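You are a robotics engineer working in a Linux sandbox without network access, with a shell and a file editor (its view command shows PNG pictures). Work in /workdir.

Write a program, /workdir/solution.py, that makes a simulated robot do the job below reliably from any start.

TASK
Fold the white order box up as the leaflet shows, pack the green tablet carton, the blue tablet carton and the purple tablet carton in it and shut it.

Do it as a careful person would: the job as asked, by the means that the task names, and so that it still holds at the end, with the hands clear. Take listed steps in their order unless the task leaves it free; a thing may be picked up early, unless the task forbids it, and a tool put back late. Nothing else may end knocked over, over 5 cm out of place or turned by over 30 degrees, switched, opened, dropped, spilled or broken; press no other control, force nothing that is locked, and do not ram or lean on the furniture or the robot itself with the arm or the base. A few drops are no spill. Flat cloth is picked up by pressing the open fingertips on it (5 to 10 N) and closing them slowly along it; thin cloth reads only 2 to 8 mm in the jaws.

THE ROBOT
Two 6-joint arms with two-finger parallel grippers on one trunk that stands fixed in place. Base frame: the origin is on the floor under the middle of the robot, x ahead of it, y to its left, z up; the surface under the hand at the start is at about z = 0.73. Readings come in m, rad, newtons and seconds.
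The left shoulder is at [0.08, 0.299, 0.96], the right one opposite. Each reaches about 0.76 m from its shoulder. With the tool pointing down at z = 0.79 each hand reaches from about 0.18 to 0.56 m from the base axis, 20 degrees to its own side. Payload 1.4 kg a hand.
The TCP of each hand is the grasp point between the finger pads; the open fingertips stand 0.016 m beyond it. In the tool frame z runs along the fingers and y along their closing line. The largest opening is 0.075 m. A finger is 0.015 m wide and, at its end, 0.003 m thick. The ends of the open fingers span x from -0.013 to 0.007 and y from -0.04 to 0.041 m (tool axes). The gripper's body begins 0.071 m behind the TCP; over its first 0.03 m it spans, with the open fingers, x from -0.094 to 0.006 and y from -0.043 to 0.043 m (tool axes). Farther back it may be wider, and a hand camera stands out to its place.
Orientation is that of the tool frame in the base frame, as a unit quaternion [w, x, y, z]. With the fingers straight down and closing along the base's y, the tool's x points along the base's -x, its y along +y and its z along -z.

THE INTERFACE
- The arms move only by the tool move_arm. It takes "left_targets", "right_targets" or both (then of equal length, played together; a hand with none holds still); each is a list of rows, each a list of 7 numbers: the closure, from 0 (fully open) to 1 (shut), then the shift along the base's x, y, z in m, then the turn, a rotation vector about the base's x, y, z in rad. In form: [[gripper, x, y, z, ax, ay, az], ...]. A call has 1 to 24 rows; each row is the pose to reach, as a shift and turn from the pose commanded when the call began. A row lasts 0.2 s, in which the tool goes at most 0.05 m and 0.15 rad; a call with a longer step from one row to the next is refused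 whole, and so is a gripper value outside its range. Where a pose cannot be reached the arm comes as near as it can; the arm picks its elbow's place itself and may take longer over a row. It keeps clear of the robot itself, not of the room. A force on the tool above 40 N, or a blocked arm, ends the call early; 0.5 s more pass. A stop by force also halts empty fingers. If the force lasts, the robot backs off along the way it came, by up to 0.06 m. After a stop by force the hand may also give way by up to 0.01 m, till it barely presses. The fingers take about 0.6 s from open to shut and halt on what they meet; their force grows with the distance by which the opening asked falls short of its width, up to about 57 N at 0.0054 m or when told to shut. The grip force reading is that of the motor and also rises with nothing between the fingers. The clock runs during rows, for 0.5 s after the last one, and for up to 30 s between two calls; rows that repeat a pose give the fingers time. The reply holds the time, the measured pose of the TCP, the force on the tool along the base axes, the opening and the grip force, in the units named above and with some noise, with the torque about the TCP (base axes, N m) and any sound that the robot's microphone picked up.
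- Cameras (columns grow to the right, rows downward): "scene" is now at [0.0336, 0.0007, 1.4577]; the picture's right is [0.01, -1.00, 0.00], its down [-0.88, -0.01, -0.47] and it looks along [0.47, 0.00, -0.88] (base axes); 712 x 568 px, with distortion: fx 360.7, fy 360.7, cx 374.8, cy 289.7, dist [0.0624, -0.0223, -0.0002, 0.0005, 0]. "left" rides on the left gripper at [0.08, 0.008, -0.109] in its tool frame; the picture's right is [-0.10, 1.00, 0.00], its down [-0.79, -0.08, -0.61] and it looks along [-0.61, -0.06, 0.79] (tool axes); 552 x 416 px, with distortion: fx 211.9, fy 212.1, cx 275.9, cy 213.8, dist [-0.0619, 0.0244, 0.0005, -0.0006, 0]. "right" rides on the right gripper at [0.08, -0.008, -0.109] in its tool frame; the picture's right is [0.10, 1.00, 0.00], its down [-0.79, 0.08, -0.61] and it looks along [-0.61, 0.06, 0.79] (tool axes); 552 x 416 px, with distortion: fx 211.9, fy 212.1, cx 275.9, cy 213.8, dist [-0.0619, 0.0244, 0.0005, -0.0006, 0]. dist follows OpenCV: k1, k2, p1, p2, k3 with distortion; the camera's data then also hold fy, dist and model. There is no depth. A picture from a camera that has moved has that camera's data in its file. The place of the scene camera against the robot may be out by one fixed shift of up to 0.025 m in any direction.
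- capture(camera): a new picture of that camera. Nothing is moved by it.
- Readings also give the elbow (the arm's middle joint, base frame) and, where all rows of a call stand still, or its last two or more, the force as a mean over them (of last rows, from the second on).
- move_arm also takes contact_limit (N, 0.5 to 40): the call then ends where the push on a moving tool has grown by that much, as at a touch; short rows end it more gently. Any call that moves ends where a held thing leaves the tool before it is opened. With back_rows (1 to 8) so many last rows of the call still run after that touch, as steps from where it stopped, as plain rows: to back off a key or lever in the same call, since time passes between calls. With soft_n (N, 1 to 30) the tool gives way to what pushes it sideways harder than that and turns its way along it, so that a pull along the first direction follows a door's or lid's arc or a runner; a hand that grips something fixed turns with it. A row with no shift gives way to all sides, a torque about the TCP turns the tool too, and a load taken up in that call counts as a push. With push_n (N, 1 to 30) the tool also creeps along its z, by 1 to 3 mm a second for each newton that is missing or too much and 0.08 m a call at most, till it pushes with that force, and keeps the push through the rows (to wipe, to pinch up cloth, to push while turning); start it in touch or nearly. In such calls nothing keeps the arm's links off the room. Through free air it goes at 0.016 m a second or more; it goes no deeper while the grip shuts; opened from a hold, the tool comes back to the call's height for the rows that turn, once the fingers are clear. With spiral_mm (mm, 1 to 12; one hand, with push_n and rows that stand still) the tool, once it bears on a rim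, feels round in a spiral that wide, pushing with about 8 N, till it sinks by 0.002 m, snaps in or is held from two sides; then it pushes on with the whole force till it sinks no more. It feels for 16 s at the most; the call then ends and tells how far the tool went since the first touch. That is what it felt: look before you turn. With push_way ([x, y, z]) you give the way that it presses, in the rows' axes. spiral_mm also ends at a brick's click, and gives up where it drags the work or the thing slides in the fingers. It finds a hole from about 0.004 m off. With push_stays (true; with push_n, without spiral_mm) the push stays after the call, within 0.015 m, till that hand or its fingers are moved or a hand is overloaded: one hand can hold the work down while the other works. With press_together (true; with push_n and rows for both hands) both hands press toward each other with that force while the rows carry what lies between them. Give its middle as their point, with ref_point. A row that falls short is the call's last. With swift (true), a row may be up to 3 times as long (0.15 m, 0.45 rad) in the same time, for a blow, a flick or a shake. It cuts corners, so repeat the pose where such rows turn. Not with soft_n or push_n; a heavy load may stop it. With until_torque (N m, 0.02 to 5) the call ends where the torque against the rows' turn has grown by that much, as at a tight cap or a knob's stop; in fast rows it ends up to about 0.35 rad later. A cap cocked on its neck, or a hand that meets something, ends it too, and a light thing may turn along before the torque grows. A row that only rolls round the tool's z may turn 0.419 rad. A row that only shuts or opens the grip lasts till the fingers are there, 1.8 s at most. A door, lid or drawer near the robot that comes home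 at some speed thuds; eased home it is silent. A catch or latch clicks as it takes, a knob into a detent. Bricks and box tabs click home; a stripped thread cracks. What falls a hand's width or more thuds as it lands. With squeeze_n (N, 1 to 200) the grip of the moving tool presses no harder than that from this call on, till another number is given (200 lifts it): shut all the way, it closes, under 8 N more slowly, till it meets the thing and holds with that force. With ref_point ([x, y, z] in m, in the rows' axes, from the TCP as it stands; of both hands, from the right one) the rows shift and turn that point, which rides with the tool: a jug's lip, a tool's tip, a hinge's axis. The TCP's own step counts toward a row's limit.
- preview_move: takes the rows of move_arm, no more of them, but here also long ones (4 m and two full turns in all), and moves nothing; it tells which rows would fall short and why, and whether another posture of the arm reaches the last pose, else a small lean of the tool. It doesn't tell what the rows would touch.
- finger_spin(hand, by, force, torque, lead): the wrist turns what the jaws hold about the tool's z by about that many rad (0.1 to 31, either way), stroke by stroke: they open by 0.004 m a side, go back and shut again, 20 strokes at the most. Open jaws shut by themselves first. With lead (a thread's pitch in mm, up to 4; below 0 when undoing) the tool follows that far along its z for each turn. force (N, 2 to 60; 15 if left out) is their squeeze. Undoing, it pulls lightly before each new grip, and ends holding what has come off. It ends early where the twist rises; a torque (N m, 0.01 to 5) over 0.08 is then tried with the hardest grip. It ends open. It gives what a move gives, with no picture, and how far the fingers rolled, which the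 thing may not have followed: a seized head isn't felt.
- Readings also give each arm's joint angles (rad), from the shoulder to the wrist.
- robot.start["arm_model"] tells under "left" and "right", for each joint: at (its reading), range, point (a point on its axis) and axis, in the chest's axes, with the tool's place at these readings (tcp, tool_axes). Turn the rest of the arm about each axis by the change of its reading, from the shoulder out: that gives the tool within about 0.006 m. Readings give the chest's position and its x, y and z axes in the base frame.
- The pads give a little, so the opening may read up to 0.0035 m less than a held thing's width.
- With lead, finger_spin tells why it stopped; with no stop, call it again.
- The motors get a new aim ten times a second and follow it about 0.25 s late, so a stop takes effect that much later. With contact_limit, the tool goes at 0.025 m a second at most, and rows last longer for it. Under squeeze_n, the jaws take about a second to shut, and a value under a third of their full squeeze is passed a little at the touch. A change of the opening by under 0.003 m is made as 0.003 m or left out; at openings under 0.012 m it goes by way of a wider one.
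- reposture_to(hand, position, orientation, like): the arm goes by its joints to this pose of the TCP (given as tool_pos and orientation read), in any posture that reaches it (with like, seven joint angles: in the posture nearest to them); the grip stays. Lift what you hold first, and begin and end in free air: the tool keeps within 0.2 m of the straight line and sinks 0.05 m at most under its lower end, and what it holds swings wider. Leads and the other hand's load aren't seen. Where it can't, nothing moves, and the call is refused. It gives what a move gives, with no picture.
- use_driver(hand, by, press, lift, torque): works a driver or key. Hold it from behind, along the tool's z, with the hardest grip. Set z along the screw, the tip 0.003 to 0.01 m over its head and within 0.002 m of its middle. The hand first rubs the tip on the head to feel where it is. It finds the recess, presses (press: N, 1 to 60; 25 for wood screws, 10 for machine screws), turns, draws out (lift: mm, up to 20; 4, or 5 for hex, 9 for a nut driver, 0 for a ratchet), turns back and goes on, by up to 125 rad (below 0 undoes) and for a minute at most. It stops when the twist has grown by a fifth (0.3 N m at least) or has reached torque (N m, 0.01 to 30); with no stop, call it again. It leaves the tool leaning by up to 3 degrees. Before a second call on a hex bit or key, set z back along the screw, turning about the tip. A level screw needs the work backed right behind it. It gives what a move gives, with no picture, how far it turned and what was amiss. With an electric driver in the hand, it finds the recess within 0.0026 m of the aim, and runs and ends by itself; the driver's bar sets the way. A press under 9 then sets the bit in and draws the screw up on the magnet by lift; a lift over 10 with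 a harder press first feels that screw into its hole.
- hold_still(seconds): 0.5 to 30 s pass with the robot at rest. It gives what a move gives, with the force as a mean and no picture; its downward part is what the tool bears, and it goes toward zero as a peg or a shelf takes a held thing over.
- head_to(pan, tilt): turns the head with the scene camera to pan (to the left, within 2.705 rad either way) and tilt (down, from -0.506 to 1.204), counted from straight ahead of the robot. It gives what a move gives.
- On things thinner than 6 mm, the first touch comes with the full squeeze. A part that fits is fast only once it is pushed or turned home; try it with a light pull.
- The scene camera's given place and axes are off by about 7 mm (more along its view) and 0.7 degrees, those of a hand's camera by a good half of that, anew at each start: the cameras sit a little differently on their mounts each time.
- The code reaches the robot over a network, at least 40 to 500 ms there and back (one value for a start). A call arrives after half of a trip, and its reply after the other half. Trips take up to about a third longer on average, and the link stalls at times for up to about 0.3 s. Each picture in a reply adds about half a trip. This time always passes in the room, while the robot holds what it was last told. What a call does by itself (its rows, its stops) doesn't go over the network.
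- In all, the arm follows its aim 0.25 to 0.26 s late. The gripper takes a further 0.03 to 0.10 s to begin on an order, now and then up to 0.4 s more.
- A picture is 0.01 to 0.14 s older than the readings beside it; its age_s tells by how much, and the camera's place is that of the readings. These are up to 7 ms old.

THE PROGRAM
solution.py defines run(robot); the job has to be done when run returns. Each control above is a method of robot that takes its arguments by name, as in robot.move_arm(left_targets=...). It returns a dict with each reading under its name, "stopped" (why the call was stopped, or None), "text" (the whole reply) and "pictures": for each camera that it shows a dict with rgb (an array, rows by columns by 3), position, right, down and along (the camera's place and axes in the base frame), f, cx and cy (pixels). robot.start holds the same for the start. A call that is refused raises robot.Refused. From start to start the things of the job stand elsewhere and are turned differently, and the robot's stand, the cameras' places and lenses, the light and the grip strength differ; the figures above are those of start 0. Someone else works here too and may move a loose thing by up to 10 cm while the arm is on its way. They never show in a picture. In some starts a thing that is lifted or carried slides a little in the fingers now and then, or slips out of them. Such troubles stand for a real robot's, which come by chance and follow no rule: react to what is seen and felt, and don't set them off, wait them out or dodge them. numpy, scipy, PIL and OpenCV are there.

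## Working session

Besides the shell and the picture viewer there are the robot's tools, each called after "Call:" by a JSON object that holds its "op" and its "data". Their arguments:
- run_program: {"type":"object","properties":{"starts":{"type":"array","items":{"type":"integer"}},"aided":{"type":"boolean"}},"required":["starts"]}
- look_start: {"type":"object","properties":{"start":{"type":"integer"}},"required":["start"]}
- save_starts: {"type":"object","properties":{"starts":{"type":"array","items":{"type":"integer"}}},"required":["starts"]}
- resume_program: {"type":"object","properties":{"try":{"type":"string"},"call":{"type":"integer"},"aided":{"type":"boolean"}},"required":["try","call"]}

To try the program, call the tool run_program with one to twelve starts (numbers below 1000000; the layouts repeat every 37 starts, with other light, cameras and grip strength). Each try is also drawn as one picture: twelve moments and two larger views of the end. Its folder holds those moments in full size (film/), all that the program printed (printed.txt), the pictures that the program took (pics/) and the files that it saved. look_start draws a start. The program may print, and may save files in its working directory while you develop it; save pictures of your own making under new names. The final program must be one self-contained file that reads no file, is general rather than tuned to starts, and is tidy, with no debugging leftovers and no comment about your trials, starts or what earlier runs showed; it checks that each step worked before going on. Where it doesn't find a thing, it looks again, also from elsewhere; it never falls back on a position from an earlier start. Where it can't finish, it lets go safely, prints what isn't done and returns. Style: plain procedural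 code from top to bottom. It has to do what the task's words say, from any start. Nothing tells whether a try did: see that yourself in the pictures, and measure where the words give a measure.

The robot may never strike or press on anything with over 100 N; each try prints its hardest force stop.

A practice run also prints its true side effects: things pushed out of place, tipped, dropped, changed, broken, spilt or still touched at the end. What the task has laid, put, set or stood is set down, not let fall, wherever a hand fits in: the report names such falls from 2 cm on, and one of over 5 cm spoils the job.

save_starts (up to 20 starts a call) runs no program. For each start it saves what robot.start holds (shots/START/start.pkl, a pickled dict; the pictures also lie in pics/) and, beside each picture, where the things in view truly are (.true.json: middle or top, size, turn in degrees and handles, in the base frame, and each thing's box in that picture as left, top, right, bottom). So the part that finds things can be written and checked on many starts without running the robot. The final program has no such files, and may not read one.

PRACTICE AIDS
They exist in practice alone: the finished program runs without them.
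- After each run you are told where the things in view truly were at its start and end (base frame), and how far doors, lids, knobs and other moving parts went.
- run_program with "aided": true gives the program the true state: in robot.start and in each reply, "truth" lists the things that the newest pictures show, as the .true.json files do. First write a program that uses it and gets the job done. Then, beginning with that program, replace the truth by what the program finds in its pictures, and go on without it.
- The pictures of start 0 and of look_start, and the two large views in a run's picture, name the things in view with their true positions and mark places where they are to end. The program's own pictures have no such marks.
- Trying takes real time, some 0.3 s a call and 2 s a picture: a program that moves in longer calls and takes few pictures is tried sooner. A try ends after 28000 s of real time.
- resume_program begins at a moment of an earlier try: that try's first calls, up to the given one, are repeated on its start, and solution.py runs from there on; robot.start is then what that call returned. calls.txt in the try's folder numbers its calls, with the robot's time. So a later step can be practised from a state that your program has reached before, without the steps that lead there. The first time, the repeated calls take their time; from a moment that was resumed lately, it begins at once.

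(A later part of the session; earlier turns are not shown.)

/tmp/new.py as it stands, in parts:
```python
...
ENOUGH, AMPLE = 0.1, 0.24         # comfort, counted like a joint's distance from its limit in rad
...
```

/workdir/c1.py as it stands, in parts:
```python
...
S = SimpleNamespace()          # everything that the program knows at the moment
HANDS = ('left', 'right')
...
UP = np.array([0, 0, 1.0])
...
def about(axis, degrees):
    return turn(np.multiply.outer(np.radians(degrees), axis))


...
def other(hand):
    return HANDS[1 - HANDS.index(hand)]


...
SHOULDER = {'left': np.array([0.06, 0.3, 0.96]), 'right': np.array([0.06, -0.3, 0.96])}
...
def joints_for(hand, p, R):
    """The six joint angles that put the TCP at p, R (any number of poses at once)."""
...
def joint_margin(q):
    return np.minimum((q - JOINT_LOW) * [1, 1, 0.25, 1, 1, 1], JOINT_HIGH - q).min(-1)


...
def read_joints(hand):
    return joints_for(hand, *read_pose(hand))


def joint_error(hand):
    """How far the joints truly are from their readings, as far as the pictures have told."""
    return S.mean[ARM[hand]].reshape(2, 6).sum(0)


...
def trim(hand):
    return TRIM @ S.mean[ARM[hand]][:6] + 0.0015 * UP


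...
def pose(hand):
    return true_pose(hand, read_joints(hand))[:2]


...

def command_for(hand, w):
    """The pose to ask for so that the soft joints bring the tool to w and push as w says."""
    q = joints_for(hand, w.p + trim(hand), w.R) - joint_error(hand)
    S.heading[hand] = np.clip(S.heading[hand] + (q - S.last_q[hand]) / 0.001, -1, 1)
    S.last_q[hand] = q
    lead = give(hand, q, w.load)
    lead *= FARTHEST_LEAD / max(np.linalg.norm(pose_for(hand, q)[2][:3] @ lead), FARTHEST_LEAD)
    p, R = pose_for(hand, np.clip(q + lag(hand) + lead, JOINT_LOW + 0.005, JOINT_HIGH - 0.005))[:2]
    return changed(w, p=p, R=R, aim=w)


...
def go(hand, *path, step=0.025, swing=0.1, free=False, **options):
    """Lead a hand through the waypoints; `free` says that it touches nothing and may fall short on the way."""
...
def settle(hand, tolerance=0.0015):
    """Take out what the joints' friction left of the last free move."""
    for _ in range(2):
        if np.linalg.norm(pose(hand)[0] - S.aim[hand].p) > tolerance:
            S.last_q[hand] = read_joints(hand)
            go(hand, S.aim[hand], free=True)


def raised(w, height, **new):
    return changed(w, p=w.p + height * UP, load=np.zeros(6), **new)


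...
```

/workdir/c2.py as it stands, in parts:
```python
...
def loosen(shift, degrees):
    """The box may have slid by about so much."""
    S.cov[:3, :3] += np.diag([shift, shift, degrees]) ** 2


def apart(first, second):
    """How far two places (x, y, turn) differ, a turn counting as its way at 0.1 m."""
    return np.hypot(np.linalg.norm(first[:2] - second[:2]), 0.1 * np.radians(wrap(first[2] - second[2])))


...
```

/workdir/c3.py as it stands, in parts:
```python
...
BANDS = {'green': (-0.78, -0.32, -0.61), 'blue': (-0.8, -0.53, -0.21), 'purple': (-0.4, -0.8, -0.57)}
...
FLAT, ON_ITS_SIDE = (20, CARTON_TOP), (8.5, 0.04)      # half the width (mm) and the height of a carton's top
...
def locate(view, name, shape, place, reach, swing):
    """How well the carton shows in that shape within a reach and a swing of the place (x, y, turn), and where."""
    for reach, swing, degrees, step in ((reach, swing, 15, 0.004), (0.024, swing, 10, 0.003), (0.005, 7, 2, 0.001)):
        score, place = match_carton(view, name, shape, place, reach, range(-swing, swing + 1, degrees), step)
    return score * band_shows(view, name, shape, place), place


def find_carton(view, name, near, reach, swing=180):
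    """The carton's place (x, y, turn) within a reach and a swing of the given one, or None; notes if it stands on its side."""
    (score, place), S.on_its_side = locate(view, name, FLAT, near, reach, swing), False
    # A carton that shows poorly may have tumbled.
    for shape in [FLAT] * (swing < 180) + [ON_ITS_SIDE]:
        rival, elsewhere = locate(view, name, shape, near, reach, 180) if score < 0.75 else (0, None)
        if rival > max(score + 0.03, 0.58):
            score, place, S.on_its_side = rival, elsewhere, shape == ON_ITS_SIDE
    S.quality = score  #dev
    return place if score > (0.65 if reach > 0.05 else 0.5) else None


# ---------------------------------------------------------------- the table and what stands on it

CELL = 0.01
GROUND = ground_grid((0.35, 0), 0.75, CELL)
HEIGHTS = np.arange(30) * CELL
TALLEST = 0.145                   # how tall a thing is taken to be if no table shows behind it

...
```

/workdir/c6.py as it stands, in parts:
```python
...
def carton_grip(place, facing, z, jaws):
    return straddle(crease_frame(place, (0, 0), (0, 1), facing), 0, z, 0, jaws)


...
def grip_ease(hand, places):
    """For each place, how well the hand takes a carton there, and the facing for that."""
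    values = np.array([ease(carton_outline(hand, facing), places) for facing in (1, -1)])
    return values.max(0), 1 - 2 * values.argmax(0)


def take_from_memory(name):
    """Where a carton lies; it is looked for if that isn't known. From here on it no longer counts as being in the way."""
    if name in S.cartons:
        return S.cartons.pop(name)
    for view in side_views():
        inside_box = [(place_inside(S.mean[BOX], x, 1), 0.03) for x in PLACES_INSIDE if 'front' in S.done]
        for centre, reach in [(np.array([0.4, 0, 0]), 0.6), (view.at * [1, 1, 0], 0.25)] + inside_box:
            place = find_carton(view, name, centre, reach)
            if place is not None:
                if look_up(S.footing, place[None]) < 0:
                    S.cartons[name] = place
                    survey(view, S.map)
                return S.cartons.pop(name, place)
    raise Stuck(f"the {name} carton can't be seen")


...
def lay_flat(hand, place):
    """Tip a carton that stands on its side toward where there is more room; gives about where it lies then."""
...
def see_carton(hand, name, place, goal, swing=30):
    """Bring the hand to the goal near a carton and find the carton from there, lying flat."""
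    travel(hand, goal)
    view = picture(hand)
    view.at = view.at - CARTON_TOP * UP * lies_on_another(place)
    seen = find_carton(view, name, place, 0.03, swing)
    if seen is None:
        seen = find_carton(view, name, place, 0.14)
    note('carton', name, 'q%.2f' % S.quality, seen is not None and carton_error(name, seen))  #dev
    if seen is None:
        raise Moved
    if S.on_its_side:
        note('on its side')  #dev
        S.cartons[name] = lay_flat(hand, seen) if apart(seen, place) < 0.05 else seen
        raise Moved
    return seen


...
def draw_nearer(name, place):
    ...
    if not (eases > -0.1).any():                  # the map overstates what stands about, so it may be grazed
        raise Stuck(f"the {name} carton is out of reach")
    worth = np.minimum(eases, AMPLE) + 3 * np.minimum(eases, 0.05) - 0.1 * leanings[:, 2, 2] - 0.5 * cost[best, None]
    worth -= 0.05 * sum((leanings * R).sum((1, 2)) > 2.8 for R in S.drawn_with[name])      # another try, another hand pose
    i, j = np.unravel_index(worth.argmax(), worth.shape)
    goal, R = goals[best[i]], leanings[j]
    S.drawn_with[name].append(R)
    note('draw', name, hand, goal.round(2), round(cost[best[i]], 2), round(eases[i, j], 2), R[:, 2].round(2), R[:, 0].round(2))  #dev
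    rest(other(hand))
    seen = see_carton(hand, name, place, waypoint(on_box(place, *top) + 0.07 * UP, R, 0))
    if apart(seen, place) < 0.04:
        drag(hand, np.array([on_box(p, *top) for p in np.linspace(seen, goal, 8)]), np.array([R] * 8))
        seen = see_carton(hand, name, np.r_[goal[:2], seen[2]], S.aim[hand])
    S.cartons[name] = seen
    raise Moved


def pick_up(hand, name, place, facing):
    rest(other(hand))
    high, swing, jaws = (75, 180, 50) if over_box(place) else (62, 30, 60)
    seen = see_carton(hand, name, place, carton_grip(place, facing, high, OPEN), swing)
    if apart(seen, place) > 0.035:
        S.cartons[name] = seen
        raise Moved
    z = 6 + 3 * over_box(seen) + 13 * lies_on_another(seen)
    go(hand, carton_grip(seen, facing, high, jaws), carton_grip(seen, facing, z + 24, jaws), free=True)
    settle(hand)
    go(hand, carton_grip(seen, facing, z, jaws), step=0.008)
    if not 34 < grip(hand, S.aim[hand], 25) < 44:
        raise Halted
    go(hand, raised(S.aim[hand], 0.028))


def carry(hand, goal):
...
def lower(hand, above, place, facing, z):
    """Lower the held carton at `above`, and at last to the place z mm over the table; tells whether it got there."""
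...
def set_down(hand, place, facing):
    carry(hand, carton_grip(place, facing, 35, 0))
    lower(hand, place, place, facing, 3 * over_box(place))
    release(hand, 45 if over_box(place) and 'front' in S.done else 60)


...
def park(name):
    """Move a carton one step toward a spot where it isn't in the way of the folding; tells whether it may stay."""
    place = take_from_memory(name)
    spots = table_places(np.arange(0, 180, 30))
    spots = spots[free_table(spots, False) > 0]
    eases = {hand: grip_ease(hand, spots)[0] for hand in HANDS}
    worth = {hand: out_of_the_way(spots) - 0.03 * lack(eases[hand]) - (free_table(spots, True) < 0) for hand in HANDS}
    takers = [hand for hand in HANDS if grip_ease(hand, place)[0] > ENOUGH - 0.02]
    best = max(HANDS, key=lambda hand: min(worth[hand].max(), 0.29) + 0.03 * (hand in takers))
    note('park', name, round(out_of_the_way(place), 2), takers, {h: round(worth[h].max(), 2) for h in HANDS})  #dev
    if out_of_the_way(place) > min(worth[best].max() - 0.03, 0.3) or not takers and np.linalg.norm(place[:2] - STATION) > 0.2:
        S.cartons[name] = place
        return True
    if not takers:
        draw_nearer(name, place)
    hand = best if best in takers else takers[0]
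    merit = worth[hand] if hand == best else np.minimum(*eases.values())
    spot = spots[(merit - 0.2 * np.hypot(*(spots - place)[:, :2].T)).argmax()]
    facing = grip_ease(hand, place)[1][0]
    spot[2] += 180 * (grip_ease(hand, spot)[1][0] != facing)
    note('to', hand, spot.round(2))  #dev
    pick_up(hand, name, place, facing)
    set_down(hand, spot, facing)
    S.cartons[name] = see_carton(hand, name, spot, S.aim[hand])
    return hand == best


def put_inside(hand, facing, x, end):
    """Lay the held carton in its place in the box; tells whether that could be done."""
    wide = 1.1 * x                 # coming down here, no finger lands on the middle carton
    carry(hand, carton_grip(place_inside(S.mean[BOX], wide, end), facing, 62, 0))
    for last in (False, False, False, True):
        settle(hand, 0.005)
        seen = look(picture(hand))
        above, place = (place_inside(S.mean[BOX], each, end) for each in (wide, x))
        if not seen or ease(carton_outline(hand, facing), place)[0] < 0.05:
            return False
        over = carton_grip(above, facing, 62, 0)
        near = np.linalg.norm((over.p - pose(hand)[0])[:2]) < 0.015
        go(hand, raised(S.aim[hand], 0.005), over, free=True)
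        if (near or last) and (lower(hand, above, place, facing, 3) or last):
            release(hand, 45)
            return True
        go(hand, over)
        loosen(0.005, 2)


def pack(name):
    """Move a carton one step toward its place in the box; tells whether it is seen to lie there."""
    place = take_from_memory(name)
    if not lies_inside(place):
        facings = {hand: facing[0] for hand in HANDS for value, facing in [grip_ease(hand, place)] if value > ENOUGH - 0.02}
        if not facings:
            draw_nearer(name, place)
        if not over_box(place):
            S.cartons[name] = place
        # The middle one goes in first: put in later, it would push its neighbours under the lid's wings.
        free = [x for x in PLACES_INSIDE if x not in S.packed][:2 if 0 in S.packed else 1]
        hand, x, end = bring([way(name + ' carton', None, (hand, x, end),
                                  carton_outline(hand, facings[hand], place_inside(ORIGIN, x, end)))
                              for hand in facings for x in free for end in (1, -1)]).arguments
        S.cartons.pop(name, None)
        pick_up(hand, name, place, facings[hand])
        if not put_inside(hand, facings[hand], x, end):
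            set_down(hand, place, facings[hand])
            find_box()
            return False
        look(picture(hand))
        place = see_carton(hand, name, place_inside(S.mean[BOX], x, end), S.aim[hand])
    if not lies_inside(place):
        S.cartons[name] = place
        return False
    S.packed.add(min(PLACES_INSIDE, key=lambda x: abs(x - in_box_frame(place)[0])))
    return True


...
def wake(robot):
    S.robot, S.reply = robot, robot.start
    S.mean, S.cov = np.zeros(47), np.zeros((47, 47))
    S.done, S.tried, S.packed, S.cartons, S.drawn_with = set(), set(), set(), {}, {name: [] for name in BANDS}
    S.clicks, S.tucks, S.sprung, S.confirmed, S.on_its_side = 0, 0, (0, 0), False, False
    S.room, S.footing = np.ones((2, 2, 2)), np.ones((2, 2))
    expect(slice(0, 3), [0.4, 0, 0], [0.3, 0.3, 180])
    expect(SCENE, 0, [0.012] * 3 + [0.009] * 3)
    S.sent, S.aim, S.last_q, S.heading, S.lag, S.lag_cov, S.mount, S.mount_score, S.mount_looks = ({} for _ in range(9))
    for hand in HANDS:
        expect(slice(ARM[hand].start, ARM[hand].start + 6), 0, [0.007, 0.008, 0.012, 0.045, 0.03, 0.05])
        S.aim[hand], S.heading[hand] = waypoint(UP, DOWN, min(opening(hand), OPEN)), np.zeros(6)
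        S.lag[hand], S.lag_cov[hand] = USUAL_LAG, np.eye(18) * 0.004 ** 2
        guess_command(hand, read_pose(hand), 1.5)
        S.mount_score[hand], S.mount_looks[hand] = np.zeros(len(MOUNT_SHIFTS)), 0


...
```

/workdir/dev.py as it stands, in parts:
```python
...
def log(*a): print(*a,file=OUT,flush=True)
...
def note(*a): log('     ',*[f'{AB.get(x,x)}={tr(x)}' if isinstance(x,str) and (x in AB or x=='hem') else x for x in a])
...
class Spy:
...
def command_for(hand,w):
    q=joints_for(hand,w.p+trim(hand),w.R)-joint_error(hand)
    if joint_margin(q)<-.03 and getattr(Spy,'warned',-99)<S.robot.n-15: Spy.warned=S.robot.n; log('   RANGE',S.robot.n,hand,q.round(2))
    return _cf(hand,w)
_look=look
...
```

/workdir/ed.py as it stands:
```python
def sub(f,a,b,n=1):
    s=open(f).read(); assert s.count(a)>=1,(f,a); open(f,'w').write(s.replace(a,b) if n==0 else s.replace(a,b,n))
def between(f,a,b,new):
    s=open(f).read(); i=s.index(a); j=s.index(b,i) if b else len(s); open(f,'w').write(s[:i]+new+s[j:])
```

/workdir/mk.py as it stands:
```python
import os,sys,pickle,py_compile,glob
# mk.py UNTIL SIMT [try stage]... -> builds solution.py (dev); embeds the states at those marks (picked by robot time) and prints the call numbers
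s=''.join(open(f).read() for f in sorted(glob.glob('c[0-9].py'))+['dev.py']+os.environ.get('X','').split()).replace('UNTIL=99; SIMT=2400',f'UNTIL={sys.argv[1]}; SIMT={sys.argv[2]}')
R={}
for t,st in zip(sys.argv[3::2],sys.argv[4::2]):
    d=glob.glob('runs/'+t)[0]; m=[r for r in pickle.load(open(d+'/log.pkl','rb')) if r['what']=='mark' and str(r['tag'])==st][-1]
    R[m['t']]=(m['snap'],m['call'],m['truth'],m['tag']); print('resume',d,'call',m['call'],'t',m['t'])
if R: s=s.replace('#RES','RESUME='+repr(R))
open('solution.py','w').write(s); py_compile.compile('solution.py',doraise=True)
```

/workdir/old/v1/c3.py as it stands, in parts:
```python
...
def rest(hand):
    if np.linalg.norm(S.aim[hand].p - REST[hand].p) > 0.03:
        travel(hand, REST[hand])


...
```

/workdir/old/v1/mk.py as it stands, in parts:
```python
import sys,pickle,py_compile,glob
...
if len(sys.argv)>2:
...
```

```bash
cd /workdir && cat > e.py <<'EOF'
from ed import *
sub('c1.py','''def command_for(hand, w):
    """The pose to ask for so that the soft joints bring the tool to w and push as w says."""
    q = joints_for(hand, w.p + trim(hand), w.R) - joint_error(hand)
''','''def readings_for(hand, w):
    """The joint readings at which the tool is at w; at the end of the arm's reach it leans outward as far as it has to."""
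    sideways = np.cross(w.p - SHOULDER[hand], UP)
    leaning = about(sideways / np.linalg.norm(sideways), np.arange(0, 12, 0.5)) @ w.R
    q = joints_for(hand, w.p + trim(hand), leaning) - joint_error(hand)
    return q[np.argmax(np.minimum(q[:, 2] - 0.48, 0) / 4 + np.minimum(1.5 - q[:, 3], 0))]


def command_for(hand, w):
    """The pose to ask for so that the soft joints bring the tool to w and push as w says."""
    q = readings_for(hand, w)
''')
between('c3.py','def find_carton(','# ---------------------------------------------------------------- the table and','''def find_carton(view, name, near, reach, swing=180):
    """The carton's place (x, y, turn) within a reach and a swing of the given one, or None; notes which way up it lies."""
    shape = S.shapes[name]
    score, place = locate(view, name, shape, near, reach, swing)
    # A carton that shows poorly may have tumbled.
    for tumbled in (FLAT, ON_ITS_SIDE):
        if score < 0.75 and (tumbled != S.shapes[name] or swing < 180):
            rival, elsewhere = locate(view, name, tumbled, near, reach, 180)
            if rival > max(score + 0.03, 0.58):
                score, place, shape = rival, elsewhere, tumbled
    S.quality = score  #dev
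    if score < (0.65 if reach > 0.05 else 0.5 if shape == FLAT else 0.45):
        return None
    S.shapes[name] = shape
    return place


''')
sub('c6.py','''    if S.on_its_side:
        note('on its side')  #dev
        S.cartons[name] = lay_flat(hand, seen) if apart(seen, place) < 0.05 else seen
        raise Moved
''','''    if S.shapes[name] != FLAT:
        note('on its side')  #dev
        if apart(seen, place) < 0.05:
            seen, S.shapes[name] = lay_flat(hand, seen), FLAT
        S.cartons[name] = seen
        raise Moved
''')
sub('c6.py','''def take_from_memory(name):''','''def takers_of(place):
    """The hands that can grip a carton there, each with its facing; a hand that keeps missing stands back."""
    able = {hand: facing[0] for hand in HANDS for value, facing in [grip_ease(hand, place)]
            if value > ENOUGH + (0.05 if S.misses[hand] > 1 else -0.02)}
    return {hand: able[hand] for hand in able if S.misses[hand] < 2 + min(map(S.misses.get, able))}


def take_from_memory(name):''')
sub('c6.py','''    rest(other(hand))
    high, swing, jaws''','''    rest(other(hand))
    S.misses[hand] += 1
    high, swing, jaws''')
sub('c6.py','''    settle(hand)
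    go(hand, carton_grip(seen, facing, z, jaws), step=0.008)
''','''    settle(hand)
    note('over it', (1000 * (pose(hand)[0] - S.aim[hand].p)).round(), read_joints(hand)[2:4].round(2))  #dev
    if np.linalg.norm((pose(hand)[0] - S.aim[hand].p)[:2]) > 0.008:
        raise Halted
    go(hand, carton_grip(seen, facing, z, jaws), step=0.008)
''')
sub('c6.py','''    go(hand, raised(S.aim[hand], 0.028))
''','''    go(hand, raised(S.aim[hand], 0.028))
    S.misses = dict.fromkeys(HANDS, 0)
''')
sub('c6.py','''    takers = [hand for hand in HANDS if grip_ease(hand, place)[0] > ENOUGH - 0.02]
''','''    takers = takers_of(place)
''')
sub('c6.py','''    hand = best if best in takers else takers[0]
''','''    hand = best if best in takers else other(best)
''')
sub('c6.py','''    facing = grip_ease(hand, place)[1][0]
    spot[2] += 180 * (grip_ease(hand, spot)[1][0] != facing)
    note('to', hand, spot.round(2))  #dev
    pick_up(hand, name, place, facing)
    set_down(hand, spot, facing)
''','''    spot[2] += 180 * (grip_ease(hand, spot)[1][0] != takers[hand])
    note('to', hand, spot.round(2))  #dev
    pick_up(hand, name, place, takers[hand])
    set_down(hand, spot, takers[hand])
''')
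sub('c6.py','''        facings = {hand: facing[0] for hand in HANDS for value, facing in [grip_ease(hand, place)] if value > ENOUGH - 0.02}
''','''        facings = takers_of(place)
''')
sub('c6.py','def put_inside(hand, facing, x, end):','def put_inside(hand, name, facing, x, end):')
sub('c6.py','put_inside(hand, facings[hand], x, end)','put_inside(hand, name, facings[hand], x, end)')
sub('c6.py','''(lower(hand, above, place, facing, 3) or last):''','''(lower(hand, above, place, facing, 3) or last and name in S.tried):''')
sub('c6.py','''        go(hand, over)
        loosen(0.005, 2)
''','''        go(hand, over)
        loosen(0.005, 2)
    S.tried.add(name)
    return False
''')
sub('c6.py','''    S.clicks, S.tucks, S.sprung, S.confirmed, S.on_its_side = 0, 0, (0, 0), False, False
''','''    S.shapes, S.misses = dict.fromkeys(BANDS, FLAT), dict.fromkeys(HANDS, 0)
    S.clicks, S.tucks, S.sprung, S.confirmed = 0, 0, (0, 0), False
''')
sub('dev.py','''    if joint_margin(q)<-.03 and getattr(Spy,'warned',-99)<S.robot.n-15: Spy.warned=S.robot.n; log('   RANGE',S.robot.n,hand,q.round(2))
''','''    r=readings_for(hand,w); lean=np.degrees(abs((r-q)[1:4].sum()))
    if (lean>3 or joint_margin(r)<-.03) and getattr(Spy,'warned',-99)<S.robot.n-8: Spy.warned=S.robot.n; log('   RANGE',S.robot.n,hand,q[2:].round(2),'lean',round(lean),[f.name for f in traceback.extract_stack() if f.name not in('call','go','rows_for','command_for')][-1])
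''')
EOF
cat ed.py; python3 e.py && git diff --stat 2>/dev/null; sed -n 76,98p c3.py; cat sm.sh
```

```text
def sub(f,a,b,n=1):
    s=open(f).read(); assert s.count(a)>=1,(f,a); open(f,'w').write(s.replace(a,b) if n==0 else s.replace(a,b,n))
def between(f,a,b,new):
    s=open(f).read(); i=s.index(a); j=s.index(b,i) if b else len(s); open(f,'w').write(s[:i]+new+s[j:])
    return score * band_shows(view, name, shape, place), place


def find_carton(view, name, near, reach, swing=180):
    """The carton's place (x, y, turn) within a reach and a swing of the given one, or None; notes which way up it lies."""
    shape = S.shapes[name]
    score, place = locate(view, name, shape, near, reach, swing)
    # A carton that shows poorly may have tumbled.
    for tumbled in (FLAT, ON_ITS_SIDE):
        if score < 0.75 and (tumbled != S.shapes[name] or swing < 180):
            rival, elsewhere = locate(view, name, tumbled, near, reach, 180)
            if rival > max(score + 0.03, 0.58):
                score, place, shape = rival, elsewhere, tumbled
    S.quality = score  #dev
    if score < (0.65 if reach > 0.05 else 0.5 if shape == FLAT else 0.45):
        return None
    S.shapes[name] = shape
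    return place


# ---------------------------------------------------------------- the table and what stands on it

CELL = 0.01
#!/bin/bash
# sm.sh RUN : one line per start + lid notes
for d in runs/$1_start*; do echo "## ${d#runs/} $(grep MARK $d/log.txt | awk '{printf "%s ",$7}') $(grep -E '^END' $d/log.txt | sed -E 's/Rs[0-9]+ Ls.*fw/fw/') $(grep -E '^Error' $d/log.txt | sed -E 's/.*(Stuck|Keyb)/\1/' | cut -c1-70)"; [ -n "$2" ] && { grep 'MARK 7' $d/log.txt | grep -oE 'Rw.*' | tr '\n' '|'; awk '/MARK 7/{on=1} on' $d/log.txt | grep -E "^ +(over|hinge|ready|bent|steered|stop|down|pressed|bands|!!)" | head -$2 | sed -E 's/^ *//; s/  */ /g; s/\. / /g; s/\.\]/]/; s/\[ /[/; s/ lid/\//; s/ fl/\//; s/bw//' | cut -c1-60 | tr '\n' '|'; echo; }; done
```

```bash
cd /workdir && python3 mk.py 8 2400
```

```text
(no output)
```

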